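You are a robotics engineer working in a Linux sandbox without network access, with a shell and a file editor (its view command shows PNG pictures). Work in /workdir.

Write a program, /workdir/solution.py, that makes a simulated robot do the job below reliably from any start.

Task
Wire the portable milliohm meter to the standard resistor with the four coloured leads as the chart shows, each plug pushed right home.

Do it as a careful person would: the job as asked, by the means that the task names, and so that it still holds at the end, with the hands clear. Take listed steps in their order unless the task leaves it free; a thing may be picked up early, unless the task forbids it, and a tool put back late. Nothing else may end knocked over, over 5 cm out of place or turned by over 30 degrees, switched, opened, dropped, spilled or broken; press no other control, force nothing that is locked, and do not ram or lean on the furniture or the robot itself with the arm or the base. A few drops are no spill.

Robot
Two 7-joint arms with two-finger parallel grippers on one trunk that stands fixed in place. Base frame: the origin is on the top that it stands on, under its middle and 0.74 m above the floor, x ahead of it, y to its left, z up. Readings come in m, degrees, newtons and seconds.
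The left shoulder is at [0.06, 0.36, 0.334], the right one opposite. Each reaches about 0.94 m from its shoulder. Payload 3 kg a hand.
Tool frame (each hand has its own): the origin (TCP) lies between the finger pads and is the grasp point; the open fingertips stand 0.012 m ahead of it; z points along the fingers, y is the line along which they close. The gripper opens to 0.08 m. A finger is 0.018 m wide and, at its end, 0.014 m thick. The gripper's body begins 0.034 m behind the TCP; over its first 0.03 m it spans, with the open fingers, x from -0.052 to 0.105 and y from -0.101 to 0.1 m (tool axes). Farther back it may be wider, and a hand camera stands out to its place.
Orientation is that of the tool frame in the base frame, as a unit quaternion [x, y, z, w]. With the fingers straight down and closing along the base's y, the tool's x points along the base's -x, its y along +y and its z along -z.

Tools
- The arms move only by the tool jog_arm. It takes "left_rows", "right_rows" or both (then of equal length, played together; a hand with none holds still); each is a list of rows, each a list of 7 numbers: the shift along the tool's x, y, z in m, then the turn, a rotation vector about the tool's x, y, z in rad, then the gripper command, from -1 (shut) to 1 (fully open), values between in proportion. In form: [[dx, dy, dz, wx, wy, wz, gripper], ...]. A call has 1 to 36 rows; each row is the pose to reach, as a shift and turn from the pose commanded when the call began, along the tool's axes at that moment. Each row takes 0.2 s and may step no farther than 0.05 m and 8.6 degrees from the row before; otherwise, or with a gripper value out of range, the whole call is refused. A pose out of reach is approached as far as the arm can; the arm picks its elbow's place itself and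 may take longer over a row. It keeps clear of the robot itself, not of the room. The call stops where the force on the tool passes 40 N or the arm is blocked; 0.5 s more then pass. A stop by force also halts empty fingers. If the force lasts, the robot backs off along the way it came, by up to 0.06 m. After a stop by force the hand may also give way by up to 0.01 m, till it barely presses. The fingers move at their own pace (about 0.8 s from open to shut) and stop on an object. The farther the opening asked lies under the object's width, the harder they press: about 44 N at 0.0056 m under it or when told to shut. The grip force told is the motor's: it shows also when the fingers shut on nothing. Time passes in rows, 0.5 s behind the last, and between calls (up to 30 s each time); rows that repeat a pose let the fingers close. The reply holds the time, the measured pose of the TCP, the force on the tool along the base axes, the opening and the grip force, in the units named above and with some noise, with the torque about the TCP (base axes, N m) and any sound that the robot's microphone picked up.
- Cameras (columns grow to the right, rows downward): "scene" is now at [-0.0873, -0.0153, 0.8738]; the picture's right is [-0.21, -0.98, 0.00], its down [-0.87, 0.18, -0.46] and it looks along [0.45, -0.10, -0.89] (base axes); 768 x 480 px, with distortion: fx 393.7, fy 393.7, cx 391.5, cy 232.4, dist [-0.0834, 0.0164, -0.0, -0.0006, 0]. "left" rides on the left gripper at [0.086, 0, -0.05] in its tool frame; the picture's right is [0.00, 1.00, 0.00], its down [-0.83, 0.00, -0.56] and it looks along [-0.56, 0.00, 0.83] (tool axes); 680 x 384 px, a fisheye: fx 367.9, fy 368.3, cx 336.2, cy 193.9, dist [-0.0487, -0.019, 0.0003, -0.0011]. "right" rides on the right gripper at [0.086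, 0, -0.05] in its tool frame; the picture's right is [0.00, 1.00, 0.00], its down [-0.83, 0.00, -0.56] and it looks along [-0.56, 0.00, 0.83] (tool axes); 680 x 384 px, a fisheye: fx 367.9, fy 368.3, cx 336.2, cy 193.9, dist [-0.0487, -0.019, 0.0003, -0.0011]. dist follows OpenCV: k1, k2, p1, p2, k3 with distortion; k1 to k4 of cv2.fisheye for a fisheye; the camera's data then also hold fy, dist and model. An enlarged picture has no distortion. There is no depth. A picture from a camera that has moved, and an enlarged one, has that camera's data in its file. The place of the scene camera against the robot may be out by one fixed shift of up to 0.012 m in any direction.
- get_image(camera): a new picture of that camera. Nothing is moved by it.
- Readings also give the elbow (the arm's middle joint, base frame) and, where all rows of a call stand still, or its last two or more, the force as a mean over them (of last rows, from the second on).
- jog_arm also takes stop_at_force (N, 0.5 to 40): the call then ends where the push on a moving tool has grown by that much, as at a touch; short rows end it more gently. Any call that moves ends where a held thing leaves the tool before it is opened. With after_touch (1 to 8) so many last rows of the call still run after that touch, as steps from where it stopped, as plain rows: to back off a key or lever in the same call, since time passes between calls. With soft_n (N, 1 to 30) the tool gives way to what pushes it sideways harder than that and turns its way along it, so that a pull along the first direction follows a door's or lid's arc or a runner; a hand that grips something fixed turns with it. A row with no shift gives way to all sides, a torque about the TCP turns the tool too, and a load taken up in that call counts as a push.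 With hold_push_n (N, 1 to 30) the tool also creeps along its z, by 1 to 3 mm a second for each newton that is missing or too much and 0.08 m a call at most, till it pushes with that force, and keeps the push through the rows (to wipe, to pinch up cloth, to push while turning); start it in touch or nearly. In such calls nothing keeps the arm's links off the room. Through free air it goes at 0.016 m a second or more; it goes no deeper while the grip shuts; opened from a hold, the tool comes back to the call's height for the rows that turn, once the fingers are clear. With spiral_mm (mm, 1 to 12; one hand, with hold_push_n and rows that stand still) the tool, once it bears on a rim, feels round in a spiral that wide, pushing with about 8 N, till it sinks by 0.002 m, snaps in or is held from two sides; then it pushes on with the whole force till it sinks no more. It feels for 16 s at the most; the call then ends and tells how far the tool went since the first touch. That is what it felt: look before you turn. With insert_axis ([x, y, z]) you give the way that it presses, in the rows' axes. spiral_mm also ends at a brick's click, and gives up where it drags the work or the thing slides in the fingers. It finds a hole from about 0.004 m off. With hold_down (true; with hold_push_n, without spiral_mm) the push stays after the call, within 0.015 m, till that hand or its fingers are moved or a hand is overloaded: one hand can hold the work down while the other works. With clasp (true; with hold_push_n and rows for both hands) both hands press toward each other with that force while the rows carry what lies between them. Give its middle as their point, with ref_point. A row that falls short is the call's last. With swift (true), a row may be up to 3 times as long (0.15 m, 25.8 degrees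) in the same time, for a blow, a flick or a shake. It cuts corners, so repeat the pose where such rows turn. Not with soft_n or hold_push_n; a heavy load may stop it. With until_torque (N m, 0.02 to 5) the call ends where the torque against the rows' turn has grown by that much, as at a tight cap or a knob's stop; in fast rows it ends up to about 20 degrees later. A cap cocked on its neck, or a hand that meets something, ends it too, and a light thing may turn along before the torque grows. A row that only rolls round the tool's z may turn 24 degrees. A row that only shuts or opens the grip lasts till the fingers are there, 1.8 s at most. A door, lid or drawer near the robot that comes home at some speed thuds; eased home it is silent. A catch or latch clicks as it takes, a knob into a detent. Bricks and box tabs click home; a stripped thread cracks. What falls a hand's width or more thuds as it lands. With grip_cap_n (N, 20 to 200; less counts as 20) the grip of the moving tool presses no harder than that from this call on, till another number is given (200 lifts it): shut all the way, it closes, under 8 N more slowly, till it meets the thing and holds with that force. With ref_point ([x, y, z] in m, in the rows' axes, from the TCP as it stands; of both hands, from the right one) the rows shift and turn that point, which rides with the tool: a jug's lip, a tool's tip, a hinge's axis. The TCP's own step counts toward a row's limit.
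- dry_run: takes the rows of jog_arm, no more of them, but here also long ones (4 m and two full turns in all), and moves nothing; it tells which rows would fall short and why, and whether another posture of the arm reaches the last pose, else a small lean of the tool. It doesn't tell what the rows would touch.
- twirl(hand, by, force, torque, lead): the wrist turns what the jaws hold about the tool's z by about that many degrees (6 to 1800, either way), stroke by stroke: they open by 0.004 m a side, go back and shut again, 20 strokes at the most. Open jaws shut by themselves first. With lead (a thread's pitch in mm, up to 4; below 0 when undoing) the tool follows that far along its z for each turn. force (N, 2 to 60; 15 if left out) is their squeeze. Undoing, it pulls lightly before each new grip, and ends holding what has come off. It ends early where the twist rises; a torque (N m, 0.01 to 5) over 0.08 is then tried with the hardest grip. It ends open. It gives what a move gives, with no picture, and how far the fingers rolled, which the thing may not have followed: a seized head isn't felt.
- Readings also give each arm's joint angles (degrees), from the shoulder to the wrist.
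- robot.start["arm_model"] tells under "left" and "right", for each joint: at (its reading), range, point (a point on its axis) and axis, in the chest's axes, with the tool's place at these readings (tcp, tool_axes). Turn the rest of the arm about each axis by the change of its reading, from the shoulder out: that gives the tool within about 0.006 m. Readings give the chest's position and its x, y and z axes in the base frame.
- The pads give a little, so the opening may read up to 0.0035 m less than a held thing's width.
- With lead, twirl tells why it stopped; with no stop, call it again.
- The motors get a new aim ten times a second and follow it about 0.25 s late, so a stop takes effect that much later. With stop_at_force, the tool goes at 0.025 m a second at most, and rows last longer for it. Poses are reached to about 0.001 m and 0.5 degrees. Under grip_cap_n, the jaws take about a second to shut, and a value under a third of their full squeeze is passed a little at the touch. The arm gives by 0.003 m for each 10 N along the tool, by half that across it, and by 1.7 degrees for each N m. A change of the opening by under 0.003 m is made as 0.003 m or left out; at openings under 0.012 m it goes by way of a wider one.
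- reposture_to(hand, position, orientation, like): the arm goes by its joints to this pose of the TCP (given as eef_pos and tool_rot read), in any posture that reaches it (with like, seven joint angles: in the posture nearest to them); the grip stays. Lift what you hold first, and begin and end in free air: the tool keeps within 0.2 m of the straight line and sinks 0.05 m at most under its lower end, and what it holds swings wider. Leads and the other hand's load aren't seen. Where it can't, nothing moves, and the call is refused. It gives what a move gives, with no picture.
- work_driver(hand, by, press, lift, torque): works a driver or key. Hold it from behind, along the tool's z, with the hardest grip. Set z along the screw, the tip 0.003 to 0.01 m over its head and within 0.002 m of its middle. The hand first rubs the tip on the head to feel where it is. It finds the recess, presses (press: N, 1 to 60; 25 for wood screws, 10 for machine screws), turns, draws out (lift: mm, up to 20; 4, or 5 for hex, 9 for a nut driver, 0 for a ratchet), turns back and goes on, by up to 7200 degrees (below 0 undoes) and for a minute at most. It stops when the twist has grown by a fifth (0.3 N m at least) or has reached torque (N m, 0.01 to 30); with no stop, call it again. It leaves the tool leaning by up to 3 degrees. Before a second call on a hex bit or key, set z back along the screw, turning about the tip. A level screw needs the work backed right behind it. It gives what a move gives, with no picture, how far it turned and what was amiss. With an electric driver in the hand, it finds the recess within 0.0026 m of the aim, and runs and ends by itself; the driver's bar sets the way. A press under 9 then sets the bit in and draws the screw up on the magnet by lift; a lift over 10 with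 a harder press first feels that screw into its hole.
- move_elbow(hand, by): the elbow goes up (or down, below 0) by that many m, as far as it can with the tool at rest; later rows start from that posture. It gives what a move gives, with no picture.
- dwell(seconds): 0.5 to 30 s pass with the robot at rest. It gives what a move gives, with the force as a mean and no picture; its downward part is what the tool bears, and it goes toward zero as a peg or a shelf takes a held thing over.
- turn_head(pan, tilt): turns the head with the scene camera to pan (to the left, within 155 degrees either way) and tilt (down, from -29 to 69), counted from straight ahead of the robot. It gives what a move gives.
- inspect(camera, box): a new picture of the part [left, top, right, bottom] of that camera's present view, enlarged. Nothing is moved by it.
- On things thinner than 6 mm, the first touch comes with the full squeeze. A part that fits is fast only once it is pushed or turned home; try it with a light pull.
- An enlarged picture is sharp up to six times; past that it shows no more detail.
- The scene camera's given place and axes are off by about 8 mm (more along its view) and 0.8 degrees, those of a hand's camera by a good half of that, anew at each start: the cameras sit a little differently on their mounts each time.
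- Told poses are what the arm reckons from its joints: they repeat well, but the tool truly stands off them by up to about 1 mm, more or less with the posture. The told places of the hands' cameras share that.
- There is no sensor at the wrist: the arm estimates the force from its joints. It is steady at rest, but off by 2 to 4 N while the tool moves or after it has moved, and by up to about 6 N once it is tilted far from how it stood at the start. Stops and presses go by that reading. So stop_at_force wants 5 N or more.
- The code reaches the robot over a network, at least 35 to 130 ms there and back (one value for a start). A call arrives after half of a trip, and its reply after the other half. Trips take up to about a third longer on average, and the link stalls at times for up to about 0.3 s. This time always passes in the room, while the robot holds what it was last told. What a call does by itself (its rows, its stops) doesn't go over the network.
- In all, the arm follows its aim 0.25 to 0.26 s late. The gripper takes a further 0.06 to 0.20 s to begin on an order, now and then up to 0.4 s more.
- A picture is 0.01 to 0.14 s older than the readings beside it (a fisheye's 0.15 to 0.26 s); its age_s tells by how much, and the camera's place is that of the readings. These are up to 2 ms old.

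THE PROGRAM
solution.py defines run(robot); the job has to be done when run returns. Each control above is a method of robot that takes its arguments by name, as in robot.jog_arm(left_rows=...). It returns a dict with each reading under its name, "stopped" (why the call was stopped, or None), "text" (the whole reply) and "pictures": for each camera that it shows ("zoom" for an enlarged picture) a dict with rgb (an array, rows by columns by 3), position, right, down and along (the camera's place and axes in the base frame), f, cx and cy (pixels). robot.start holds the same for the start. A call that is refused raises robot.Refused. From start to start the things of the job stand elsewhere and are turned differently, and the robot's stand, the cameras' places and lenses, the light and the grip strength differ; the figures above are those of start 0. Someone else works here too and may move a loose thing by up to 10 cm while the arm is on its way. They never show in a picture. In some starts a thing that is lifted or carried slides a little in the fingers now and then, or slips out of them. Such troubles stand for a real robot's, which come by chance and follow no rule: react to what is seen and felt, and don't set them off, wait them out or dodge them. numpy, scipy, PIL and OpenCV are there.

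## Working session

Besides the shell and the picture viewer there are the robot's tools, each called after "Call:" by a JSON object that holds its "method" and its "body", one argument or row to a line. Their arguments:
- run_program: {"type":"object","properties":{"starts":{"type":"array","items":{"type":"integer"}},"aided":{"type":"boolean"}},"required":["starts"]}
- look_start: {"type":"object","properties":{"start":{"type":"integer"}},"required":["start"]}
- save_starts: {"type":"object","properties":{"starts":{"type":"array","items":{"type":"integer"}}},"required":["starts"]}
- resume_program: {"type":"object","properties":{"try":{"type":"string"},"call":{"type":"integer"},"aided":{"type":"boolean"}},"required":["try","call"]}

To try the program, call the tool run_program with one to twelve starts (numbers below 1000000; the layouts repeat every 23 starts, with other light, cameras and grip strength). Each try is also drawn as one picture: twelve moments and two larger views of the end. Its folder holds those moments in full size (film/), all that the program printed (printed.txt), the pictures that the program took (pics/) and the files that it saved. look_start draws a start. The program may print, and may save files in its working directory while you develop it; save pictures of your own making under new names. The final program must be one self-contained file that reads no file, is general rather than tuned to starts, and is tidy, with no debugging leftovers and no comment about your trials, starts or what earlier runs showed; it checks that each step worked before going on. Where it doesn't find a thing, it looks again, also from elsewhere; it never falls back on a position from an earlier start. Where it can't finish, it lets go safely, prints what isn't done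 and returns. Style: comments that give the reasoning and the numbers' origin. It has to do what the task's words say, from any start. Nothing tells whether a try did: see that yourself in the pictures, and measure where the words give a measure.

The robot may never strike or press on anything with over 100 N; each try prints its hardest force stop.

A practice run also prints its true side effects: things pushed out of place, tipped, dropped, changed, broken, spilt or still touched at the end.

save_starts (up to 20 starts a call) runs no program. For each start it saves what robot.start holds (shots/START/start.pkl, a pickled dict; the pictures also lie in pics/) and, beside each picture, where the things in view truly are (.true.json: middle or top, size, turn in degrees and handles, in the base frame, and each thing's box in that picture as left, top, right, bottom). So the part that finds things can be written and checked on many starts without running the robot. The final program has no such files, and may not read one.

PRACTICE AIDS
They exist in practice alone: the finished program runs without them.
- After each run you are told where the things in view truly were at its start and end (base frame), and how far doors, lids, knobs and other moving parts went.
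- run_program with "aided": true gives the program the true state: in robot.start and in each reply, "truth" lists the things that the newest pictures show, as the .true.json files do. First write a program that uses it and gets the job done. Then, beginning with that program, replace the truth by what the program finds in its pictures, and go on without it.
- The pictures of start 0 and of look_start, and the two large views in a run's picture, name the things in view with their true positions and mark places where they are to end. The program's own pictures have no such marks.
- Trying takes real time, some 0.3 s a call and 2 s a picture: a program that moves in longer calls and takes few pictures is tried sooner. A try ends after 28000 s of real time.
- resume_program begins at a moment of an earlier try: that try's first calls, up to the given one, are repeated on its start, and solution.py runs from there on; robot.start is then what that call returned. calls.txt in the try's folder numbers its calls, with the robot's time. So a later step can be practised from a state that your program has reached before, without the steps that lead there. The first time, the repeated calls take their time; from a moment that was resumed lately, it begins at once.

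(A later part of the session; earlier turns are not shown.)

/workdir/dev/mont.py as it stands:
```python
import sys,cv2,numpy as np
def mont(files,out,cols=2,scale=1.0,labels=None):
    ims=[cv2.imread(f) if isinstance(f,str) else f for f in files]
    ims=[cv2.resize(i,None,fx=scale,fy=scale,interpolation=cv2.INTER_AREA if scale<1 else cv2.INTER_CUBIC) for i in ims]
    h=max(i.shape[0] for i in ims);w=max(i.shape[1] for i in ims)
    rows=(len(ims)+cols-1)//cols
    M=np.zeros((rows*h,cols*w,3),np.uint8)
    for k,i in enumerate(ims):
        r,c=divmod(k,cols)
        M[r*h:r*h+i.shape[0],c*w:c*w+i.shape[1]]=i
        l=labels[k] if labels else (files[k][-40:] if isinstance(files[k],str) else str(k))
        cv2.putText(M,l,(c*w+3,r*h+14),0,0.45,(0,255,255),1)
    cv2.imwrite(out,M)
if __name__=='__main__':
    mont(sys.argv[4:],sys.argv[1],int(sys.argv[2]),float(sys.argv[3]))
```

Call:
{"method": "run_program", "body": {
  "starts": [6,4,5,13,0,9],
  "aided": true
}}

```text
start 6: the program ran to its end; ended at 465 s after 300 calls; force stops 1, the hardest at 40 N; side effects: none; picture: runs/011_start6/film.png
truly, at the start (base frame, m): yellow test lead middle [0.471, 0.398, 0.003]; yellow banana plug middle [0.353, 0.441, 0.006], turned -116.0 degrees; yellow banana plug middle [0.335, 0.405, 0.006], turned -116.0 degrees; red test lead middle [0.349, 0.325, 0.003]; red banana plug middle [0.193, 0.334, 0.006], turned -67.0 degrees; red banana plug middle [0.209, 0.297, 0.006], turned -67.0 degrees; black test lead middle [0.377, -0.518, 0.003]; black banana plug middle [0.233, -0.461, 0.006], turned -104.0 degrees; black banana plug middle [0.223, -0.5, 0.006], turned -104.0 degrees; green test lead middle [0.536, -0.583, 0.003]; green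 banana plug middle [0.382, -0.57, 0.006], turned -89.0 degrees; green banana plug middle [0.384, -0.61, 0.006], turned -87.0 degrees; wiring chart middle [0.639, -0.05, 0.133], turned -90.0 degrees; standard resistor middle [0.317, -0.21, 0.04], turned -90.0 degrees; notebook middle [0.635, 0.355, 0.007], turned 2.0 degrees; four-wire kit board middle [0.372, -0.09, 0.006], turned -90.0 degrees
truly, at the end (base frame, m): yellow test lead middle [0.246, -0.084, 0.088]; yellow banana plug middle [0.282, 0.022, 0.075], turned 92.0 degrees; yellow banana plug middle [0.289, -0.17, 0.075], turned -94.0 degrees; red test lead middle [0.264, -0.054, 0.082]; red banana plug middle [0.4, -0.103, 0.024], turned 69.0 degrees; red banana plug middle [0.282, 0.067, 0.075], turned 92.0 degrees; black test lead middle [0.297, -0.272, 0.099]; black banana plug middle [0.419, -0.394, 0.008], turned -132.0 degrees; black banana plug middle [0.347, -0.25, 0.075], turned 90.0 degrees; green test lead middle [0.199, -0.244, 0.05]; green banana plug middle [0.289, -0.25, 0.075], turned 90.0 degrees; green banana plug middle [0.31, -0.361, 0.008], turned 59.0 degrees; standard resistor middle [0.317, -0.21, 0.04], turned -90.0 degrees; notebook middle [0.635, 0.355, 0.007], turned 2.0 degrees

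start 4: the program ran to its end; ended at 409 s after 288 calls; force stops 0; side effects: kelvin green lead is still touched; picture: runs/011_start4/film.png
truly, at the start (base frame, m): yellow test lead middle [0.292, 0.245, 0.003]; yellow banana plug middle [0.141, 0.274, 0.006], turned -93.0 degrees; yellow banana plug middle [0.139, 0.234, 0.006], turned -93.0 degrees; red test lead middle [0.395, 0.311, 0.003]; red banana plug middle [0.24, 0.303, 0.006], turned -79.0 degrees; red banana plug middle [0.247, 0.264, 0.006], turned -79.0 degrees; black test lead middle [0.355, -0.609, 0.003]; black banana plug middle [0.228, -0.52, 0.006], turned -114.0 degrees; black banana plug middle [0.211, -0.555, 0.006], turned -116.0 degrees; green test lead middle [0.439, -0.593, 0.004]; green banana plug middle [0.283, -0.621, 0.006], turned -71.0 degrees; green banana plug middle [0.303, -0.657, 0.006], turned -80.0 degrees; wiring chart middle [0.639, -0.1, 0.133], turned -90.0 degrees; standard resistor middle [0.317, -0.26, 0.04], turned -90.0 degrees; portable milliohm meter middle [0.317, -0.05, 0.04], turned -90.0 degrees; four-wire kit board middle [0.372, -0.14, 0.006], turned -90.0 degrees
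truly, at the end (base frame, m): yellow test lead middle [0.251, -0.157, 0.083]; yellow banana plug middle [0.289, -0.22, 0.075], turned 92.0 degrees; yellow banana plug middle [0.282, -0.028, 0.075], turned 97.0 degrees; red test lead middle [0.234, 0.061, 0.051]; red banana plug middle [0.282, 0.017, 0.075], turned 90.0 degrees; red banana plug middle [0.418, 0.141, 0.006], turned 113.0 degrees; black test lead middle [0.31, -0.312, 0.112]; black banana plug middle [0.441, -0.434, 0.009], turned -72.0 degrees; black banana plug middle [0.347, -0.3, 0.075], turned 89.0 degrees; green test lead middle [0.214, -0.296, 0.111]; green banana plug middle [0.289, -0.3, 0.075], turned 86.0 degrees; green banana plug middle [0.342, -0.378, 0.007], turned -113.0 degrees; standard resistor middle [0.317, -0.26, 0.04], turned -90.0 degrees

start 5: the program ran to its end; ended at 16 s after 9 calls; force stops 0; side effects: none; picture: runs/011_start5/film.png
truly, at the start (base frame, m): yellow test lead middle [0.235, 0.277, 0.003]; yellow banana plug middle [0.093, 0.215, 0.006], turned -59.0 degrees; yellow banana plug middle [0.114, 0.18, 0.006], turned -59.0 degrees; red test lead middle [0.41, 0.195, 0.003]; red banana plug middle [0.28, 0.254, 0.006], turned -84.0 degrees; red banana plug middle [0.284, 0.214, 0.006], turned -84.0 degrees; black test lead middle [0.331, -0.59, 0.003]; black banana plug middle [0.178, -0.561, 0.006], turned -93.0 degrees; black banana plug middle [0.176, -0.601, 0.006], turned -93.0 degrees; green test lead middle [0.41, -0.679, 0.003]; green banana plug middle [0.262, -0.634, 0.006], turned -99.0 degrees; green banana plug middle [0.255, -0.673, 0.006], turned -99.0 degrees; wiring chart middle [0.591, -0.157, 0.133],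 turned -89.0 degrees; standard resistor middle [0.267, -0.31, 0.04], turned -90.0 degrees; four-wire kit board middle [0.322, -0.19, 0.006], turned -90.0 degrees; portable milliohm meter middle [0.267, -0.1, 0.04], turned -90.0 degrees
truly, at the end (base frame, m): yellow test lead middle [0.235, 0.277, 0.003]; yellow banana plug middle [0.093, 0.215, 0.006], turned -59.0 degrees; yellow banana plug middle [0.114, 0.18, 0.006], turned -59.0 degrees; red test lead middle [0.41, 0.195, 0.003]; red banana plug middle [0.28, 0.254, 0.006], turned -84.0 degrees; red banana plug middle [0.284, 0.214, 0.006], turned -84.0 degrees; black test lead middle [0.331, -0.59, 0.003]; black banana plug middle [0.178, -0.561, 0.006], turned -93.0 degrees; black banana plug middle [0.176, -0.601, 0.006], turned -93.0 degrees; green test lead middle [0.41, -0.679, 0.003]; green banana plug middle [0.262, -0.634, 0.006], turned -99.0 degrees; green banana plug middle [0.255, -0.673, 0.006], turned -99.0 degrees; standard resistor middle [0.267, -0.31, 0.04], turned -90.0 degrees; portable milliohm meter middle [0.267, -0.1, 0.04], turned -90.0 degrees; four-wire kit board middle [0.322, -0.19, 0.006], turned -90.0 degrees; wiring chart middle [0.591, -0.157, 0.133], turned -89.0 degrees

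start 13: the program ran to its end; ended at 376 s after 280 calls; force stops 0; side effects: none; picture: runs/011_start13/film.png
truly, at the start (base frame, m): yellow test lead middle [0.324, 0.391, 0.003]; yellow banana plug middle [0.186, 0.436, 0.006], turned -117.0 degrees; yellow banana plug middle [0.168, 0.401, 0.006], turned -117.0 degrees; red test lead middle [0.45, 0.352, 0.003]; red banana plug middle [0.315, 0.364, 0.006], turned -112.0 degrees; red banana plug middle [0.3, 0.326, 0.006], turned -112.0 degrees; black test lead middle [0.492, -0.541, 0.003]; black banana plug middle [0.372, -0.436, 0.006], turned -125.0 degrees; black banana plug middle [0.357, -0.474, 0.006], turned -120.0 degrees; green test lead middle [0.463, -0.564, 0.004]; green banana plug middle [0.315, -0.516, 0.006], turned -102.0 degrees; green banana plug middle [0.309, -0.555, 0.006], turned -102.0 degrees; wiring chart middle [0.642, 0.058, 0.133], turned -89.0 degrees; notebook middle [0.635, 0.405, 0.007], turned 2.0 degrees; standard resistor middle [0.317, -0.16, 0.04], turned -90.0 degrees; portable milliohm meter middle [0.317, 0.05, 0.04], turned -90.0 degrees
truly, at the end (base frame, m): yellow test lead middle [0.233, 0.129, 0.039]; yellow banana plug middle [0.282, 0.072, 0.075], turned 89.0 degrees; yellow banana plug middle [0.41, 0.205, 0.006], turned 88.0 degrees; red test lead middle [0.3, 0.086, 0.086]; red banana plug middle [0.282, 0.117, 0.075], turned 90.0 degrees; red banana plug middle [0.374, 0.23, 0.012], turned 131.0 degrees; black test lead middle [0.283, -0.239, 0.116]; black banana plug middle [0.332, -0.379, 0.008], turned -165.0 degrees; black banana plug middle [0.348, -0.2, 0.079], turned 90.0 degrees; green test lead middle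 [0.223, -0.217, 0.063]; green banana plug middle [0.289, -0.2, 0.075], turned 90.0 degrees; green banana plug middle [0.358, -0.298, 0.012], turned 52.0 degrees; notebook middle [0.635, 0.405, 0.007], turned 2.0 degrees

start 0: the program ran to its end; ended at 383 s after 283 calls; force stops 0; side effects: none; picture: runs/011_start0/film.png
truly, at the start (base frame, m): yellow test lead middle [0.48, 0.479, 0.003]; yellow banana plug middle [0.392, 0.461, 0.006], turned -111.0 degrees; yellow banana plug middle [0.378, 0.423, 0.006], turned -111.0 degrees; red test lead middle [0.447, 0.361, 0.003]; red banana plug middle [0.299, 0.368, 0.006], turned -96.0 degrees; red banana plug middle [0.295, 0.328, 0.006], turned -96.0 degrees; black test lead middle [0.298, -0.448, 0.003]; black banana plug middle [0.143, -0.44, 0.006], turned -86.0 degrees; black banana plug middle [0.146, -0.48, 0.006], turned -86.0 degrees; green test lead middle [0.267, -0.596, 0.003]; green banana plug middle [0.131, -0.523, 0.006], turned -111.0 degrees; green banana plug middle [0.116, -0.56, 0.006], turned -111.0 degrees; wiring chart middle [0.639, 0.0, 0.133], turned -90.0 degrees; portable milliohm meter middle [0.317, 0.05, 0.04], turned -90.0 degrees; notebook middle [0.635, 0.405, 0.007], turned 2.0 degrees; four-wire kit board middle [0.372, -0.04, 0.006], turned -90.0 degrees
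truly, at the end (base frame, m): yellow test lead middle [0.352, 0.091, 0.055]; yellow banana plug middle [0.315, 0.23, 0.007], turned 169.0 degrees; yellow banana plug middle [0.282, 0.072, 0.081], turned 90.0 degrees; red test lead middle [0.233, 0.123, 0.066]; red banana plug middle [0.359, 0.242, 0.009], turned -23.0 degrees; red banana plug middle [0.282, 0.117, 0.075], turned 89.0 degrees; black test lead middle [0.302, -0.23, 0.097]; black banana plug middle [0.43, -0.349, 0.008], turned -129.0 degrees; black banana plug middle [0.347, -0.2, 0.075], turned 90.0 degrees; green test lead middle [0.217, -0.227, 0.046]; green banana plug middle [0.289, -0.2, 0.075], turned 90.0 degrees; green banana plug middle [0.374, -0.296, 0.008], turned 68.0 degrees; notebook middle [0.635, 0.405, 0.007], turned 2.0 degrees

start 9: the program ran to its end; ended at 424 s after 291 calls; force stops 0; side effects: kelvin green lead is still touched; picture: runs/011_start9/film.png
truly, at the start (base frame, m): yellow test lead middle [0.332, 0.351, 0.004]; yellow banana plug middle [0.2, 0.428, 0.006], turned -110.0 degrees; yellow banana plug middle [0.18, 0.393, 0.006], turned -113.0 degrees; red test lead middle [0.371, 0.338, 0.004]; red banana plug middle [0.216, 0.341, 0.006], turned -87.0 degrees; red banana plug middle [0.221, 0.299, 0.006], turned -85.0 degrees; black test lead middle [0.467, -0.553, 0.003]; black banana plug middle [0.328, -0.484, 0.006], turned -109.0 degrees; black banana plug middle [0.315, -0.522, 0.006], turned -109.0 degrees; green test lead middle [0.361, -0.445, 0.005]; green banana plug middle [0.216, -0.494, 0.006], turned -62.0 degrees; green banana plug middle [0.235, -0.529, 0.006], turned -62.0 degrees; wiring chart middle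 [0.639, -0.05, 0.133], turned -90.0 degrees; standard resistor middle [0.317, -0.21, 0.04], turned -90.0 degrees; notebook middle [0.635, 0.355, 0.007], turned 2.0 degrees; portable milliohm meter middle [0.317, 0.0, 0.04], turned -90.0 degrees
truly, at the end (base frame, m): yellow test lead middle [0.234, 0.092, 0.039]; yellow banana plug middle [0.282, 0.022, 0.075], turned 90.0 degrees; yellow banana plug middle [0.415, 0.178, 0.006], turned 105.0 degrees; red test lead middle [0.23, 0.112, 0.047]; red banana plug middle [0.363, 0.238, 0.006], turned 138.0 degrees; red banana plug middle [0.282, 0.067, 0.075], turned 89.0 degrees; black test lead middle [0.247, -0.275, 0.05]; black banana plug middle [0.385, -0.362, 0.006], turned 75.0 degrees; black banana plug middle [0.347, -0.25, 0.075], turned 88.0 degrees; green test lead middle [0.234, -0.292, 0.065]; green banana plug middle [0.289, -0.25, 0.075], turned 95.0 degrees; green banana plug middle [0.405, -0.333, 0.007], turned 165.0 degrees; standard resistor middle [0.317, -0.21, 0.04], turned -90.0 degrees; notebook middle [0.635, 0.355, 0.007], turned 2.0 degrees
```

```bash
cd /workdir; tail -n 22 runs/011_start5/printed.txt | cut -c1-220; sed -n 1,110p runs/011_start6/printed.txt | cut -c1-200 | sed -n '28,110p'; python3 dev/mont.py /tmp/m.png 4 0.6 runs/011_start{6,4,13}/x*lay_out*.png
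```

```text
#7 find_kit/repo t=11.5 w=10 l 0  [0.3237, -0.219, 0.3084] F [1.4, 1.5, 1.1] w 0.0801 q [36, 30, 27, 84, 16, 86, 58] 
#8 find_kit/get_ t=11.5 w=11 x008_left_find_kit
#9 calibrate/jog_ t=15.7 w=15 l 12  [0.2544, -0.2142, 0.2326] F [1.1, 0.7, -0.5] w 0.0801 q [45, 33, 34, 90, -19, 85, 2] ['left hand out of reach, approached as far as the arm can: row 12 (row 12: the arm would meet the 
Traceback (most recent call last):
  File "solution.py", line 1041, in run
    _run(SPY)
    ~~~~^^^^^
  File "solution.py", line 975, in run
    job.prepare()
    ~~~~~~~~~~~^^
  File "solution.py", line 706, in prepare
    found = [self.calibrate(arm) for arm in self.arms]
             ~~~~~~~~~~~~~~^^^^^
  File "solution.py", line 726, in calibrate
    arm.move(arm.roomy(pose))
    ~~~~~~~~^^^^^^^^^^^^^^^^^
  File "solution.py", line 530, in move
    raise Setback(f"the {self.side} arm fell short of its goal")
<run_path>.Setback: the left arm fell short of its goal

WALL 15 SIM 15.7
                                                                                                                                                                                                                            
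#26 survey/get_ t=41.9 w=40 x026_left_survey
      T [0.353, 0.441, 0.006] -26 90 | [0.335, 0.405, 0.006] -26 90
#27 survey/jog_ t=44.0 w=41 l 3  [0.3797, 0.402, 0.3212] F [-0.6, 1.3, -1.5] w 0.08 q [-5, -11, 0, 132, -3, 101, -4] 
#28 survey/get_ t=44.0 w=42 x028_left_survey
      T [0.353, 0.441, 0.006] -26 90 | [0.335, 0.405, 0.006] -26 90
#29 survey/jog_ t=46.3 w=44 l 4  [0.377, 0.2617, 0.3213] F [-0.2, 2.1, -1.1] w 0.08 q [3, -10, 9, 130, 9, 101, 9] 
#30 survey/get_ t=46.3 w=45 x030_left_survey
      T [0.353, 0.441, 0.006] -26 90 | [0.335, 0.405, 0.006] -26 90
SURVEY 1 [('red', array([0.1994, 0.3373, 0.0078]), 20, 0.92), ('red', array([0.2151, 0.3009, 0.0084]), 20, 0.88), ('yellow', array([0.3586, 0.4377, 0.0099]), -30, 0.8), ('yellow', array([0.3419, 0.402
OPTION 0.5939072370529175 [0.3586 0.4377 0.0099] left 0 50.0
#31 pick/jog_ t=50.0 w=47 l 8  [0.3712, 0.4302, 0.2093] F [1.6, 0.1, 0.7] w 0.0302 q [-2, 0, 3, 141, -22, 86, -18] 
#31 pick/dry_ t=50.0 w=48 every row is in reach
#32 grasp/jog_ t=51.5 w=48 l 4  [0.3704, 0.4298, 0.0558] F [0.7, 1.4, -0.7] w 0.0302 q [-3, 22, 2, 140, -26, 66, -10] 
#33 grasp/insp t=51.5 w=50 x033_left_grasp
      T [0.353, 0.441, 0.006] -26 90 | [0.335, 0.405, 0.006] -26 90
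PRE [0.3598 0.4381 0.006 ] -25.679999999999993 0.9745582342147827
#34 grasp/jog_ t=53.0 w=51 l 1  [0.3716, 0.4326, 0.0345] F [2.9, 1.2, 0.8] w 0.0241 q [-4, 26, 1, 138, -24, 64, -8] 
#35 grasp/jog_ t=54.4 w=52 l 4 {'stop_at_force': 8.0} [0.3716, 0.4328, 0.0163] F [1.3, -2.3, 0.8] w 0.0241 q [-4, 29, 1, 137, -25, 62, -7] 
#36 grasp/jog_ t=55.7 w=54 l 2  [0.3716, 0.4329, 0.0164] F [1.3, -2.2, 1.1] w 0.011 q [-4, 29, 1, 137, -25, 62, -7] 
===== yellow U+ left
#37 lay_out_lead/jog_ t=58.7 w=63 l 12  [0.3909, 0.3774, 0.236] F [-0.1, -0.9, -1.4] w 0.011 q [6, -23, 4, 158, -30, 61, -50] 
#38 lay_out_lead/jog_ t=62.4 w=75 l 11  [0.4196, 0.2898, 0.5592] F [0.2, 0.5, -1.9] w 0.011 q [36, -34, -16, 116, -9, 97, -139] 
#39 lay_out_lead/get_ t=62.4 w=76 x039_scene_lay_out_lead
      T [0.425, 0.292, 0.537] -159 41 | [0.354, 0.285, 0.077] 98 7
#40 plug_in/jog_ t=66.4 w=89 l 15  [0.2922, 0.0243, 0.2102] F [-0.4, 0.0, 0.4] w 0.011 q [52, 1, -9, 137, 33, 72, -147] 
#41 plug_in/jog_ t=68.0 w=96 l 1  [0.2912, 0.0241, 0.1663] F [1.1, 1.2, 1.0] w 0.011 q [51, 7, -8, 138, 35, 67, -150] 
#42 post_watcher/repo t=70.7 w=100 r 0  [0.3757, -0.1447, 0.2789] F [-3.1, -4.2, 1.1] w 0.08 q [-18, 3, 17, 155, 84, 103, 23] 
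#43 post_watcher/jog_ t=72.0 w=101 r 3  [0.3176, -0.1844, 0.198] F [-2.9, -0.9, 1.5] w 0.08 q [-26, 15, 17, 159, 71, 98, 8] 
#44 measure_held/insp t=72.0 w=102 x044_right_measure_held
      T [0.281, 0.022, 0.146] -169 0 | [0.306, 0.288, 0.007] 70 88
SEEN 40.32198243043506 40.82198243043505 0.5665385723114014 [0.1225 0.     0.6481]
#45 plug_in/insp t=72.0 w=103 x045_left_plug_in
      T [0.281, 0.022, 0.146] -169 0 | [0.306, 0.288, 0.007] 70 88
SOCKET [0.2815 0.0228 0.0684] [array([-0.159 , -0.6331,  0.    ])]
#46 plug_in/jog_ t=73.9 w=110 l 5  [0.2921, 0.0225, 0.1186] F [1.2, 1.1, 0.5] w 0.011 q [51, 15, -6, 134, 32, 66, -158] 
#47 plug_in/jog_ t=76.2 w=119 l 8 {'stop_at_force': 7.0} [0.292, 0.0224, 0.1] F [3.6, -0.4, -4.0] w 0.011 q [51, 18, -6, 134, 33, 64, -159] ["stopped in row 8 (left hand): the force on the tool change
LEFT [0.2787 0.1631 4.069 ]
#48 plug_in/jog_ t=78.1 w=123 l 6 {'hold_push_n': 30} [0.2926, 0.0224, 0.0955] F [-3.4, 7.3, 30.5] w 0.011 q [50, 19, -5, 133, 33, 64, -160] ['heard: snap']
LEFT push [ 0.8787  0.1631 -0.431 ]
#49 plug_in/jog_ t=79.9 w=126 l 6 {'hold_push_n': 30} [0.2926, 0.0224, 0.0955] F [-3.5, 7.2, 30.3] w 0.011 q [50, 19, -5, 133, 33, 64, -160] 
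LEFT push [ 0.8787  0.1631 -0.431 ]
#50 plug_in/jog_ t=80.7 w=128 l 1  [0.2925, 0.0224, 0.0955] F [0.9, 3.1, 10.7] w 0.011 q [50, 19, -5, 133, 33, 64, -159] 
#51 let_go/jog_ t=82.4 w=131 l 2  [0.2925, 0.0224, 0.0955] F [1.2, 0.3, -0.7] w 0.022 q [50, 19, -5, 133, 33, 64, -159] 
#52 let_go/jog_ t=84.0 w=132 l 5  [0.316, 0.0217, 0.2718] F [0.8, 1.4, -1.1] w 0.022 q [47, 1, -6, 127, 25, 85, -148] 
#53 plug_in/insp t=84.0 w=133 x053_right_plug_in
      T [0.282, 0.022, 0.075] -179 0 | [0.306, 0.288, 0.007] 70 88
#54 plug_in/jog_ t=85.4 w=134 r 3  [0.3759, -0.1443, 0.2795] F [-2.9, -2.0, -0.3] w 0.08 q [-22, 3, 22, 155, 83, 103, 23] 
#55 rest/repo t=88.2 w=136 r 0  [0.386, -0.5127, 0.3336] F [-0.6, -0.2, -1.0] w 0.08 q [-26, -20, 1, 137, 0, 83, -1] 
#56 check_kit/repo t=93.8 w=140 l 0  [0.3848, -0.1049, 0.298] F [1.8, 2.9, -1.6] w 0.022 q [14, 28, 36, 93, 17, 93, 48] 
#57 check_kit/insp t=93.8 w=142 x057_left_check_kit
      T [0.282, 0.022, 0.075] -179 0 | [0.306, 0.288, 0.007] 70 88
#58 check_kit/insp t=93.8 w=142 x058_left_check_kit
      T [0.282, 0.022, 0.075] -179 0 | [0.306, 0.288, 0.007] 70 88
#59 survey/repo t=96.1 w=144 l 0  [0.483, 0.3312, 0.3013] F [1.3, 0.4, -1.7] w 0.022 q [0, 14, 3, 106, 2, 112, 3] 
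#60 survey/get_ t=96.1 w=145 x060_left_survey
      T [0.282, 0.022, 0.075] -179 0 | [0.306, 0.288, 0.007] 70 88
#61 survey/jog_ t=97.5 w=146 l 3  [0.3787, 0.4003, 0.3211] F [0.8, 1.1, -1.3] w 0.08 q [-4, -11, 0, 132, -3, 101, -4] 
#62 survey/get_ t=97.5 w=147 x062_left_survey
      T [0.282, 0.022, 0.075] -179 0 | [0.306, 0.288, 0.007] 70 88
#63 survey/jog_ t=99.8 w=148 l 4  [0.3793, 0.2613, 0.3201] F [1.0, 2.6, 0.4] w 0.08 q [3, -9, 8, 130, 9, 100, 10] 
#64 survey/get_ t=99.8 w=150 x064_left_survey
      T [0.282, 0.022, 0.075] -179 0 | [0.306, 0.288, 0.007] 70 88
SURVEY 1 [('red', array([0.2126, 0.2998, 0.0038]), 20, 0.95), ('red', array([0.197 , 0.338 , 0.0044]), 20, 0.91), ('yellow', array([0.3015, 0.2805, 0.0022]), -110, 0.93)]
OPTION 1.8188252713539588 [0.3015 0.2805 0.0022] left 0 43.0
#65 pick/jog_ t=104.3 w=153 l 16  [0.3711, 0.2389, 0.2106] F [-0.6, -0.4, -0.4] w 0.03 q [19, -17, 20, 158, -40, 61, -44] 
#65 pick/dry_ t=104.3 w=153 every row is in reach
#66 grasp/jog_ t=106.0 w=155 l 4  [0.2979, 0.2683, 0.0559] F [1.2, -0.4, 0.7] w 0.03 q [16, 8, 22, 165, -67, 48, -8] 
#67 grasp/insp t=106.0 w=156 x067_left_grasp
      T [0.282, 0.022, 0.075] -179 0 | [0.306, 0.288, 0.007] 70 88
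PRE [0.3029 0.2804 0.006 ] -109.52000000000001 0.9230098724365234
#68 grasp/jog_ t=108.3 w=157 l 1  [0.2986, 0.2675, 0.0342] F [1.4, -2.3, 2.7] w 0.0239 q [16, 14, 21, 162, -71, 49, -3] 
#69 grasp/jog_ t=109.8 w=160 l 4 {'stop_at_force': 8.0} [0.2989, 0.2679, 0.0165] F [3.1, -1.3, 0.9] w 0.0239 q [17, 19, 19, 160, -75, 49, 0] 
#70 grasp/jog_ t=111.0 w=162 l 2  [0.2988, 0.2678, 0.0166] F [3.2, -1.1, 0.7] w 0.011 q [17, 19, 19, 160, -75, 49, 0] 
===== yellow P1 left
#71 plug_in/jog_ t=115.6 w=176 l 16  [0.234, 0.0491, 0.2318] F [0.7, 1.1, -0.9] w 0.011 q [55, -24, -1, 160, 24, 47, -109] 
#72 plug_in/jog_ t=120.0 w=190 l 15  [0.2997, -0.1711, 0.2103] F [0.5, 2.2, -0.5] w 0.011 q [60, 30, -7, 96, 39, 88, -141] 
#73 plug_in/jog_ t=120.8 w=192 l 1  [0.3002, -0.1693, 0.167] F [1.0, 0.7, 0.0] w 0.011 q [59, 34, -6, 97, 40, 84, -144] 
#74 post_watcher/repo t=122.6 w=195 r 0  [0.2888, -0.4609, 0.2706] F [-2.6, -2.1, 0.1] w 0.08 q [-56, 16, -1, 142, 39, 126, 14] 
#75 post_watcher/jog_ t=123.7 w=197 r 2  [0.2902, -0.4606, 0.1906] F [-2.3, -2.3, 0.8] w 0.08 q [-57, 30, 1, 138, 37, 118, 8] 
#76 measure_held/insp t=123.7 w=198 x076_right_measure_held
      T [0.282, 0.022, 0.075] -179 0 | [0.29, -0.169, 0.146] -1 1
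SEEN 47.22374650025267 44.22374650025268 0.40520504117012024 [1.3654 0.     1.675 ]
#77 plug_in/insp t=123.7 w=199 x077_left_plug_in
```

View /tmp/m.png

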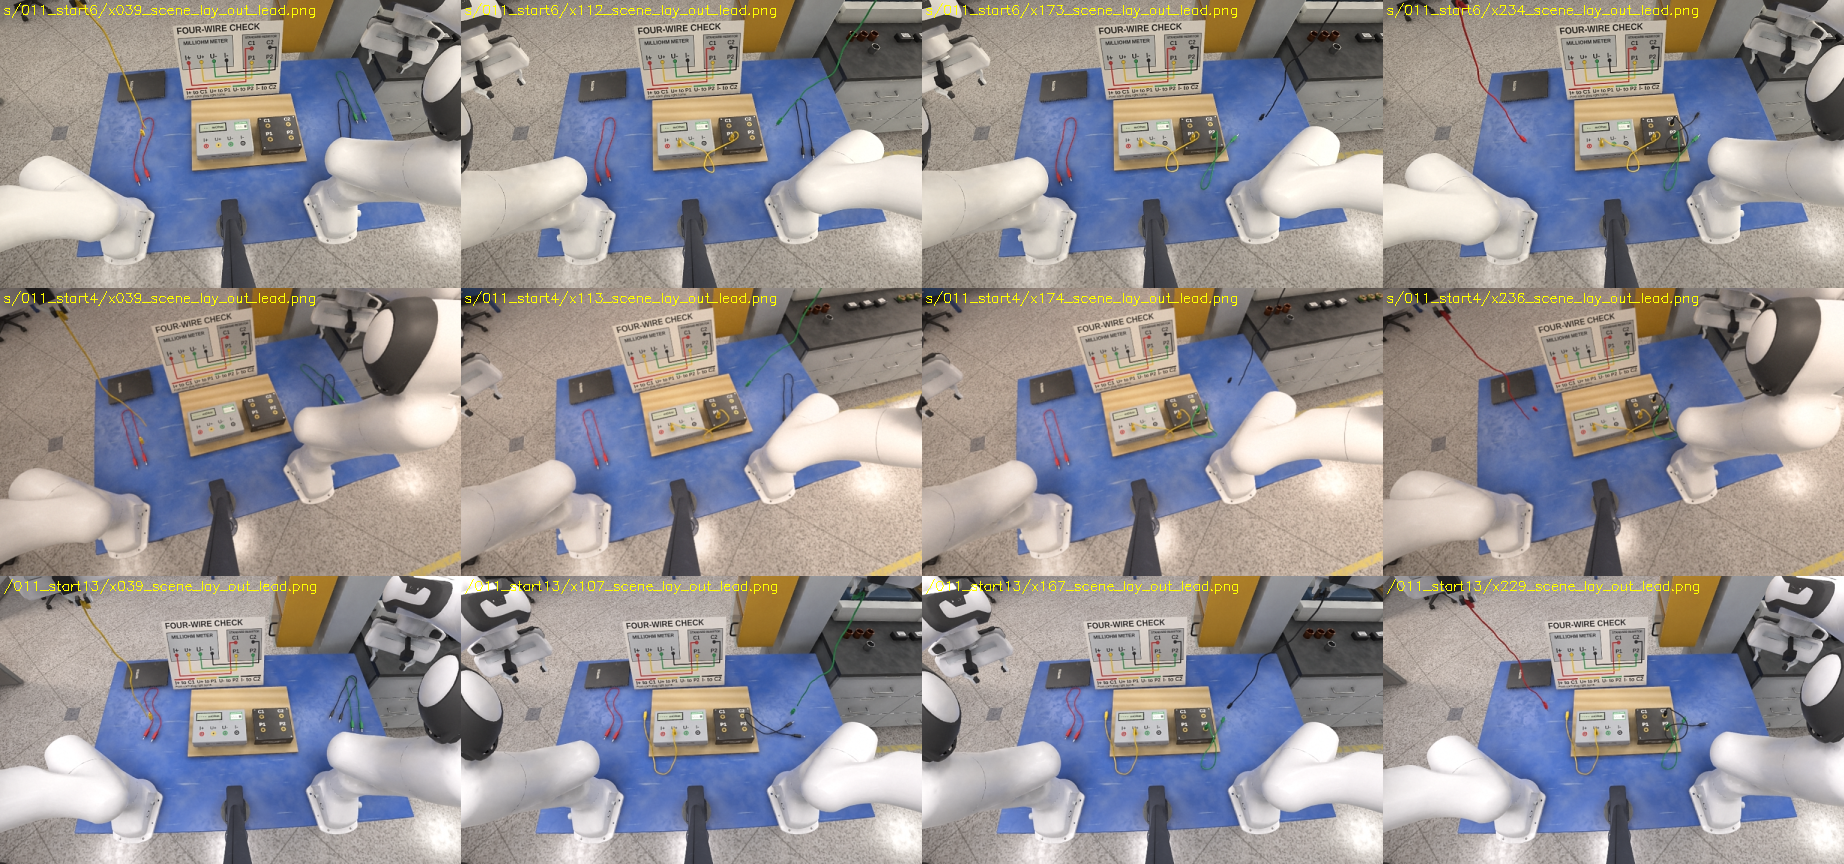

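```bash
cd /workdir && for s in 6 4 13 0 9; do echo "--- $s"; grep -A1 "lay_out_lead/get\|measure_held/insp" runs/011_start$s/printed.txt | grep " T " ; done | cut -c1-150; for s in 6 4 13 0 9; do echo "--- $s"; grep "^CAL\|=====\|SEEN\|SOCKET\|LEFT\|SETB\|NO SNAP\|REFUSED\|snap" runs/011_start$s/printed.txt | sed -E 's/([0-9]\.[0-9]{2})[0-9]{3,}/\1/g; s/^#.*snap.*/snap/' | uniq | tr '\n' ';' | sed 's/=====/\n/g' | cut -c1-480; echo; done
```

```text
--- 6
      T [0.425, 0.292, 0.537] -159 41 | [0.354, 0.285, 0.077] 98 7
      T [0.281, 0.022, 0.146] -169 0 | [0.306, 0.288, 0.007] 70 88
      T [0.282, 0.022, 0.075] -179 0 | [0.29, -0.169, 0.146] -1 1
      T [0.424, -0.47, 0.536] 158 40 | [0.335, -0.361, 0.089] -33 9
      T [0.29, -0.25, 0.146] 179 1 | [0.311, -0.36, 0.007] -141 84
      T [0.338, -0.456, 0.079] -24 1 | [0.426, -0.471, 0.537] 160 40
      T [0.419, -0.394, 0.008] -41 74 | [0.347, -0.251, 0.145] -180 1
      T [0.32, 0.305, 0.081] -14 12 | [0.427, 0.295, 0.536] -159 40
      T [0.338, 0.244, 0.007] -31 93 | [0.28, 0.068, 0.146] -150 1
      T [0.348, -0.17, 0.141] -180 1 | [0.282, 0.067, 0.075] -179 0
      T [0.343, -0.17, 0.144] -180 12 | [0.282, 0.067, 0.075] -178 0
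--- 4
      T [0.343, 0.215, 0.072] 16 3 | [0.424, 0.243, 0.537] -159 40
      T [0.225, 0.219, 0.006] -160 90 | [0.281, -0.027, 0.145] -169 1
      T [0.289, -0.219, 0.145] -180 1 | [0.282, -0.028, 0.075] -179 0
      T [0.425, -0.522, 0.535] 158 41 | [0.391, -0.39, 0.09] -38 11
      T [0.29, -0.299, 0.144] 177 0 | [0.347, -0.379, 0.008] -24 76
      T [0.348, -0.503, 0.078] -25 0 | [0.425, -0.521, 0.537] 159 40
      T [0.441, -0.435, 0.009] 14 70 | [0.348, -0.3, 0.145] 179 1
      T [0.427, 0.244, 0.536] -159 40 | [0.376, 0.212, 0.072] 26 3
      T [0.283, 0.019, 0.144] -170 1 | [0.421, 0.143, 0.008] -64 75
--- 13
      T [0.427, 0.344, 0.535] -159 41 | [0.339, 0.334, 0.078] 50 14
      T [0.282, 0.073, 0.143] -160 1 | [0.419, 0.221, 0.008] -92 81
      T [0.427, -0.423, 0.537] 160 44 | [0.361, -0.42, 0.074] -67 7
      T [0.29, -0.2, 0.143] 169 4 | [0.321, -0.324, 0.014] 158 57
      T [0.376, -0.304, 0.085] -29 11 | [0.427, -0.424, 0.536] 160 47
      T [0.331, -0.38, 0.008] -72 73 | [0.351, -0.2, 0.141] -180 7
      T [0.427, 0.341, 0.537] -159 40 | [0.394, 0.279, 0.084] 84 11
      T [0.283, 0.119, 0.146] -150 5 | [0.374, 0.23, 0.011] -136 66
--- 0
      T [0.399, 0.252, 0.102] 145 39 | [0.427, 0.343, 0.536] -160 40
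      T [0.344, 0.192, 0.014] -145 55 | [0.282, 0.072, 0.145] -160 0
      T [0.426, -0.423, 0.537] 159 40 | [0.399, -0.343, 0.081] -43 6
      T [0.288, -0.201, 0.143] 169 1 | [0.377, -0.288, 0.006] -111 86
      T [0.369, -0.404, 0.077] -17 3 | [0.425, -0.424, 0.537] 160 40
      T [0.429, -0.349, 0.008] -39 75 | [0.348, -0.201, 0.145] -180 1
      T [0.422, 0.233, 0.081] 65 3 | [0.428, 0.342, 0.536] -160 44
      T [0.36, 0.242, 0.009] 67 72 | [0.284, 0.119, 0.143] -150 7
--- 9
      T [0.428, 0.293, 0.538] -159 47 | [0.383, 0.265, 0.069] 12 6
      T [0.284, 0.024, 0.144] -170 7 | [0.419, 0.195, 0.008] -54 75
      T [0.426, -0.472, 0.537] 160 41 | [0.4, -0.421, 0.075] -17 2
      T [0.29, -0.249, 0.144] -180 1 | [0.404, -0.333, 0.007] -107 82
      T [0.358, -0.444, 0.077] -25 2 | [0.426, -0.471, 0.537] 160 44
      T [0.389, -0.375, 0.012] 42 62 | [0.349, -0.25, 0.144] -180 4
      T [0.366, 0.269, 0.067] 29 2 | [0.427, 0.295, 0.536] -159 47
      T [0.372, 0.231, 0.006] 169 90 | [0.284, 0.069, 0.143] -150 9
--- 6
CAL [-0.003   0.0021 -0.0009  0.0107 -0.0013 -0.0068] {'meter': array([ 0.3164, -0.0001,  0.2275]), 'resistor': array([ 0.3171, -0.2102,  0.16  ])} 0.00 [8, 5, 8, 8];CAL [ 0.0008  0.0062  0.0026 -0.007   0.0045 -0.0022] {'meter': array([0.3168, 0.0011, 0.3495]), 'resistor': array([ 0.3181, -0.2089,  0.2466])} 0.00 [8, 5, 8];
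 yellow U+ left;SEEN 40.32 40.82 0.56 [0.1225 0.     0.6481];SOCKET [0.2815 0.0228 0.0684] [array([-0.159 , -0.6331,  0.    ])];LEFT [0.2787 0.1631 4.069 ];snap;LEFT push [ 0.8787  0.1631 -0.431 ];
 yellow P1 left;SEEN 47.22 44.22 0.40 [1.3654 0.     1.675 ];SOCKET [ 0.2894 -0.1696  0.0684] [array([-1.4392, -0.4938,  0.    ])];LEFT [-0.8878 -0.2987  5.992 ];snap;LEFT push [ 0.2122 -0.7987  0.092 ];LEFT push [ 0.2122 -0.8987  0.092 ];
 green P2 right;SEEN 39.94 39.94 0.56 [ 0.2036 -0.     -1.2494];SOCKET [ 0.2897 -0.2496  0.0684] [array([-0.9524,  0.3366,  0.    ])];LEFT [-0.0643 -0.0342  9.3189];snap;LEFT push [0.8357 0.0658 0.0189];LEFT push [ 0.9357 -0.0342 -0.0811];SETBACK no green plug could be reached;
 black C2 right;SEEN 40.02 40.02 0.51 [ 1.7879  0.     -1.8114];SOCKET [ 0.3477 -0.2494  0.0684] [array([-1.2021,  0.1544,  0.    ])];LEFT [ 0.2857  0.2478 10.6217];snap;LEFT push [ 0.7857 -0.1522  0.6217];LEFT push [ 0.9857 -0.2522  0.5217];SETBACK no black plug could be reached;
 red I+ left;SEEN 39.86 40.36 0.55 [ 0.2551 -0.      0.8286];SOCKET [0.2813 0.0678 0.0684] [array([ 0.0083, -1.1078,  0.    ])];LEFT [0.538  0.1395 5.3339];snap;LEFT push [ 1.138  -0.1605 -0.2661];LEFT push [ 1.238  -0.1605 -0.2661];
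 red C1 left;SEEN 47.43 47.43 0.70 [5.4392 0.     1.4499];SOCKET [ 0.3474 -0.1694  0.0684] [array([-1.2081, -1.1267,  0.    ])];LEFT [ 0.5255 -0.1679 14.9815];LEFT spiral [-5.5745 -0.8679 11.5815];SEEN 47.43 35.93 0.68 [-3.5897 -0.      0.6911];SOCKET [ 0.3462 -0.1706  0.0684] [array([0.2022, 0.153 , 0.    ])];LEFT [ 0.4289 -0.3166 16.1398];LEFT spiral [-3.9711  0.8834 10.2398];LEFT push [ -2.1711   2.5834 -16.7602];LEFT push [ -2.0711   2.4834 -16.8602];NO SNAP;

--- 4
CAL [ 0.0036  0.0006  0.0001 -0.0042 -0.0037  0.0096] {'meter': array([ 0.318 , -0.049 ,  0.0661]), 'resistor': array([ 0.3181, -0.2589,  0.027 ])} 0.00 [8, 6, 8, 8];CAL [ 0.0015  0.0029  0.0027  0.0032 -0.0018 -0.0076] {'meter': array([ 0.3166, -0.0491,  0.214 ]), 'resistor': array([ 0.3173, -0.2588,  0.1935])} 0.00 [8, 5, 8, 8];
 yellow U+ left;SEEN 40.04 40.54 0.56 [ 0.3708  0.     -0.174 ];SOCKET [ 0.2822 -0.0266  0.0684] [array([-0.6498,  0.1914,  0.    ])];LEFT [ 0.8304 -0.7692  5.8577];snap;LEFT push [ 1.1304 -0.7692  0.5577];LEFT push [ 1.2304 -0.7692  0.5577];
 yellow P1 left;SEEN 47.37 43.87 0.46 [0.53   0.     0.4293];SOCKET [ 0.2896 -0.2189  0.0684] [array([-0.4413,  0.2017,  0.    ])];LEFT [ 0.2603 -0.3865 16.6902];LEFT spiral [-1.7397 -1.2865  7.5902];snap;LEFT push [-0.2397 -1.7865  0.4902];LEFT push [-0.1397 -1.7865  0.3902];
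 green P2 right;SEEN 39.98 40.48 0.59 [ 2.1366 -0.      2.3016];SOCKET [ 0.2898 -0.2989  0.0684] [array([-1.6773, -1.0984,  0.    ])];LEFT [ 0.1179 -0.1891  5.8295];snap;LEFT push [ 0.9179 -0.1891  1.5295];LEFT push [ 1.0179 -0.1891  1.4295];SETBACK no green plug could be reached;
 black C2 right;SEEN 39.85 40.35 0.58 [ 1.7093  0.     -0.8167];SOCKET [ 0.3478 -0.2988  0.0684] [array([-1.5874, -1.0049,  0.    ])];LEFT [ 0.3281  0.2085 11.0636];LEFT spiral [1.3281 0.3085 5.8636];snap;LEFT push [2.0281 0.2085 0.4636];LEFT push [2.1281 0.0085 0.3636];SETBACK no black plug could be reached;
 red I+ left;SEEN 40.03 40.03 0.55 [ 1.5887 -0.      0.2701];SOCKET [0.2821 0.0184 0.0684] [array([-0.6985, -0.4982,  0.    ])];LEFT [ 0.0891 -0.7778 10.6057];snap;LEFT push [ 0.4891 -0.9778  1.2057];LEFT push [ 0.5891 -0.8778  1.2057];SETBACK no red plug could be reached;

--- 13
CAL [ 0.     -0.0003  0.0024  0.0046  0.0018  0.0035] {'meter': array([0.3168, 0.0502, 0.1838]), 'resistor': array([ 0.3173, -0.1602,  0.078 ])} 0.00 [8, 6, 8, 8];CAL [-0.0034  0.0026  0.0015 -0.0012 -0.0078 -0.0036] {'meter': array([ 0.3168,  0.0488, -0.0468]), 'resistor': array([ 0.3172, -0.1615,  0.014 ])} 0.00 [8, 5, 8, 8];
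 yellow U+ left;SEEN 40.21 40.71 0.60 [3.9412 0.     0.8051];SOCKET [0.2818 0.0719 0.0684] [array([-0.0516,  0.1247,  0.    ])];LEFT [0.3408 0.0179 7.9076];snap;LEFT push [ 1.1408 -0.5821 -1.8924];LEFT push [ 1.3408 -0.4821 -1.8924];SETBACK no yellow plug could be reached;
 green P2 right;SEEN 40.02 43.52 0.56 [ 3.9963  0.     -0.4344];SOCKET [ 0.2893 -0.2009  0.0684] [];LEFT [-0.4629  0.282   3.5028];snap;LEFT push [-0.0629  0.482  -1.7972];LEFT push [ 0.0371  0.482  -1.7972];SETBACK no green plug could be reached;
 black C2 right;SEEN 39.96 46.46 0.53 [ 5.6603 -0.     -0.5812];SOCKET [ 0.3473 -0.2008  0.0684] [array([-0.5587, -1.0821,  0.    ])];LEFT [0.4372 0.8165 7.7806];LEFT push [1.6372 1.1165 1.7806];LEFT push [1.7372 1.1165 1.2806];LEFT push [1.7372 1.0165 1.2806];NO SNAP;SETBACK no black plug could be reached;
 red I+ left;SEEN 40.13 45.63 0.52 [3.0983 0.     0.6836];SOCKET [0.2817 0.1169 0.0684] [array([ 0.4746, -0.148 ,  0.    ])];LEFT [-0.0438  0.3887  5.3175];snap;LEFT push [ 0.3562 -0.0113 -0.0825];LEFT push [ 0.4562 -0.0113 -0.0825];SETBACK no red plug could be reached;

--- 0
CAL [ 0.001   0.0005 -0.0044  0.0014 -0.0058  0.003 ] {'meter': array([0.3172, 0.0493, 0.0534]), 'resistor': array([ 0.3169, -0.1605, -0.1075])} 0.00 [8, 6, 8, 7];CAL [ 0.0012  0.0002  0.0032 -0.0088 -0.0066  0.0017] {'meter': array([ 0.3175,  0.0498, -0.1848]), 'resistor': array([ 0.3171, -0.1601, -0.1251])} 0.00 [8, 5, 8, 8];
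 yellow U+ left;SEEN 39.98 42.48 0.58 [ 2.7815  0.     -0.9388];SOCKET [0.2824 0.0721 0.0684] [array([-1.7363, -0.8419,  0.    ])];LEFT [ 0.0561 -0.5436 17.4946];LEFT spiral [3.3561 0.0564 8.0946];LEFT push [ 3.7561 -0.3436  6.8946];LEFT push [ 3.7561 -0.4436  6.7946];NO SNAP;SETBACK no yellow plug could be reached;
 green P2 right;SEEN 40.03 40.53 0.55 [2.4315 0.     1.0518];SOCKET [ 0.2889 -0.2003  0.0684] [array([ 0.4923, -0.426 ,  0.    ])];LEFT [-0.5991  0.8218 11.3289];LEFT spiral [0.5009 1.6218 5.4289];snap;LEFT push [1.0009 1.0218 1.0289];SETBACK no green plug could be reached;
 black C2 right;SEEN 39.99 40.99 0.53 [ 2.0816 -0.      2.2915];SOCKET [ 0.3469 -0.2004  0.0684] [array([ 1.0564, -0.3177,  0.    ])];LEFT [-1.1631  0.6313  9.2488];snap;LEFT push [-0.4631  0.6313  0.0488];LEFT push [-0.2631  0.7313  0.0488];SETBACK no black plug could be reached;SETBACK no red plug could be reached;
 red I+ left;SEEN 40.01 46.51 0.54 [4.0947 0.     0.6001];SOCKET [0.2824 0.1171 0.0684] [array([-0.9093, -1.1839,  0.    ])];LEFT [1.2251 0.4989 9.1569];LEFT push [1.4251 0.0989 0.0569];snap;LEFT push [ 1.7251  0.1989 -1.8431];LEFT push [ 1.8251  0.1989 -1.9431];SETBACK no red plug could be reached;

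--- 9
CAL [-0.001   0.0025 -0.0118 -0.0036  0.0092  0.0068] {'meter': array([ 0.317 , -0.0003,  0.1143]), 'resistor': array([ 0.3172, -0.21  ,  0.0518])} 0.00 [8, 6, 8, 8];CAL [ 0.0023  0.0065 -0.0035  0.0027  0.002  -0.0126] {'meter': array([0.3175, 0.0005, 0.2692]), 'resistor': array([ 0.3181, -0.209 ,  0.1642])} 0.00 [8, 5, 8, 7];
 yellow U+ left;SEEN 39.72 46.72 0.54 [1.1429 0.     0.4386];SOCKET [0.2822 0.0225 0.0684] [array([-1.381 , -0.4244,  0.    ])];LEFT [-0.0808 -0.2777 16.3332];snap;LEFT spiral [1.9192 0.1223 1.7332];LEFT push [2.4192 0.1223 0.4332];SETBACK no yellow plug could be reached;
 green P2 right;SETBACK the right arm stopped in row 4 (right hand): the held thing left the tool; the commanded pose is now the measured one;
 green P2 right;SEEN 40.16 40.16 0.59 [ 3.3385 -0.     -0.5094];SOCKET [ 0.2897 -0.2496  0.0684] [array([-1.1003, -0.2318,  0.    ])];LEFT [ 0.1804 -0.6955  5.8577];snap;LEFT push [ 0.5804 -0.3955  1.8577];LEFT push [ 0.6804 -0.3955  1.5577];SETBACK no green plug could be reached;
 black C2 right;SEEN 39.95 43.45 0.55 [ 1.7825  0.     -0.8759];SOCKET [ 0.3477 -0.2495  0.0684] [array([-1.0254, -0.2021,  0.    ])];LEFT [ 0.349  -0.2354  6.4311];snap;LEFT push [ 0.849  -0.2354  1.2311];LEFT push [ 0.849  -0.2354  1.1311];SETBACK no black plug could be reached;
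 red I+ left;SEEN 40.12 49.62 0.53 [ 2.4319 -0.      1.0705];SOCKET [0.282  0.0675 0.0684] [array([-0.7262, -0.8731,  0.    ])];LEFT [ 0.5492  0.6647 10.9875];snap;LEFT push [1.4492 0.0647 1.0875];LEFT push [1.6492 0.3647 0.1875];LEFT push [1.6492 0.3647 0.0875];SETBACK no red plug could be reached;
```

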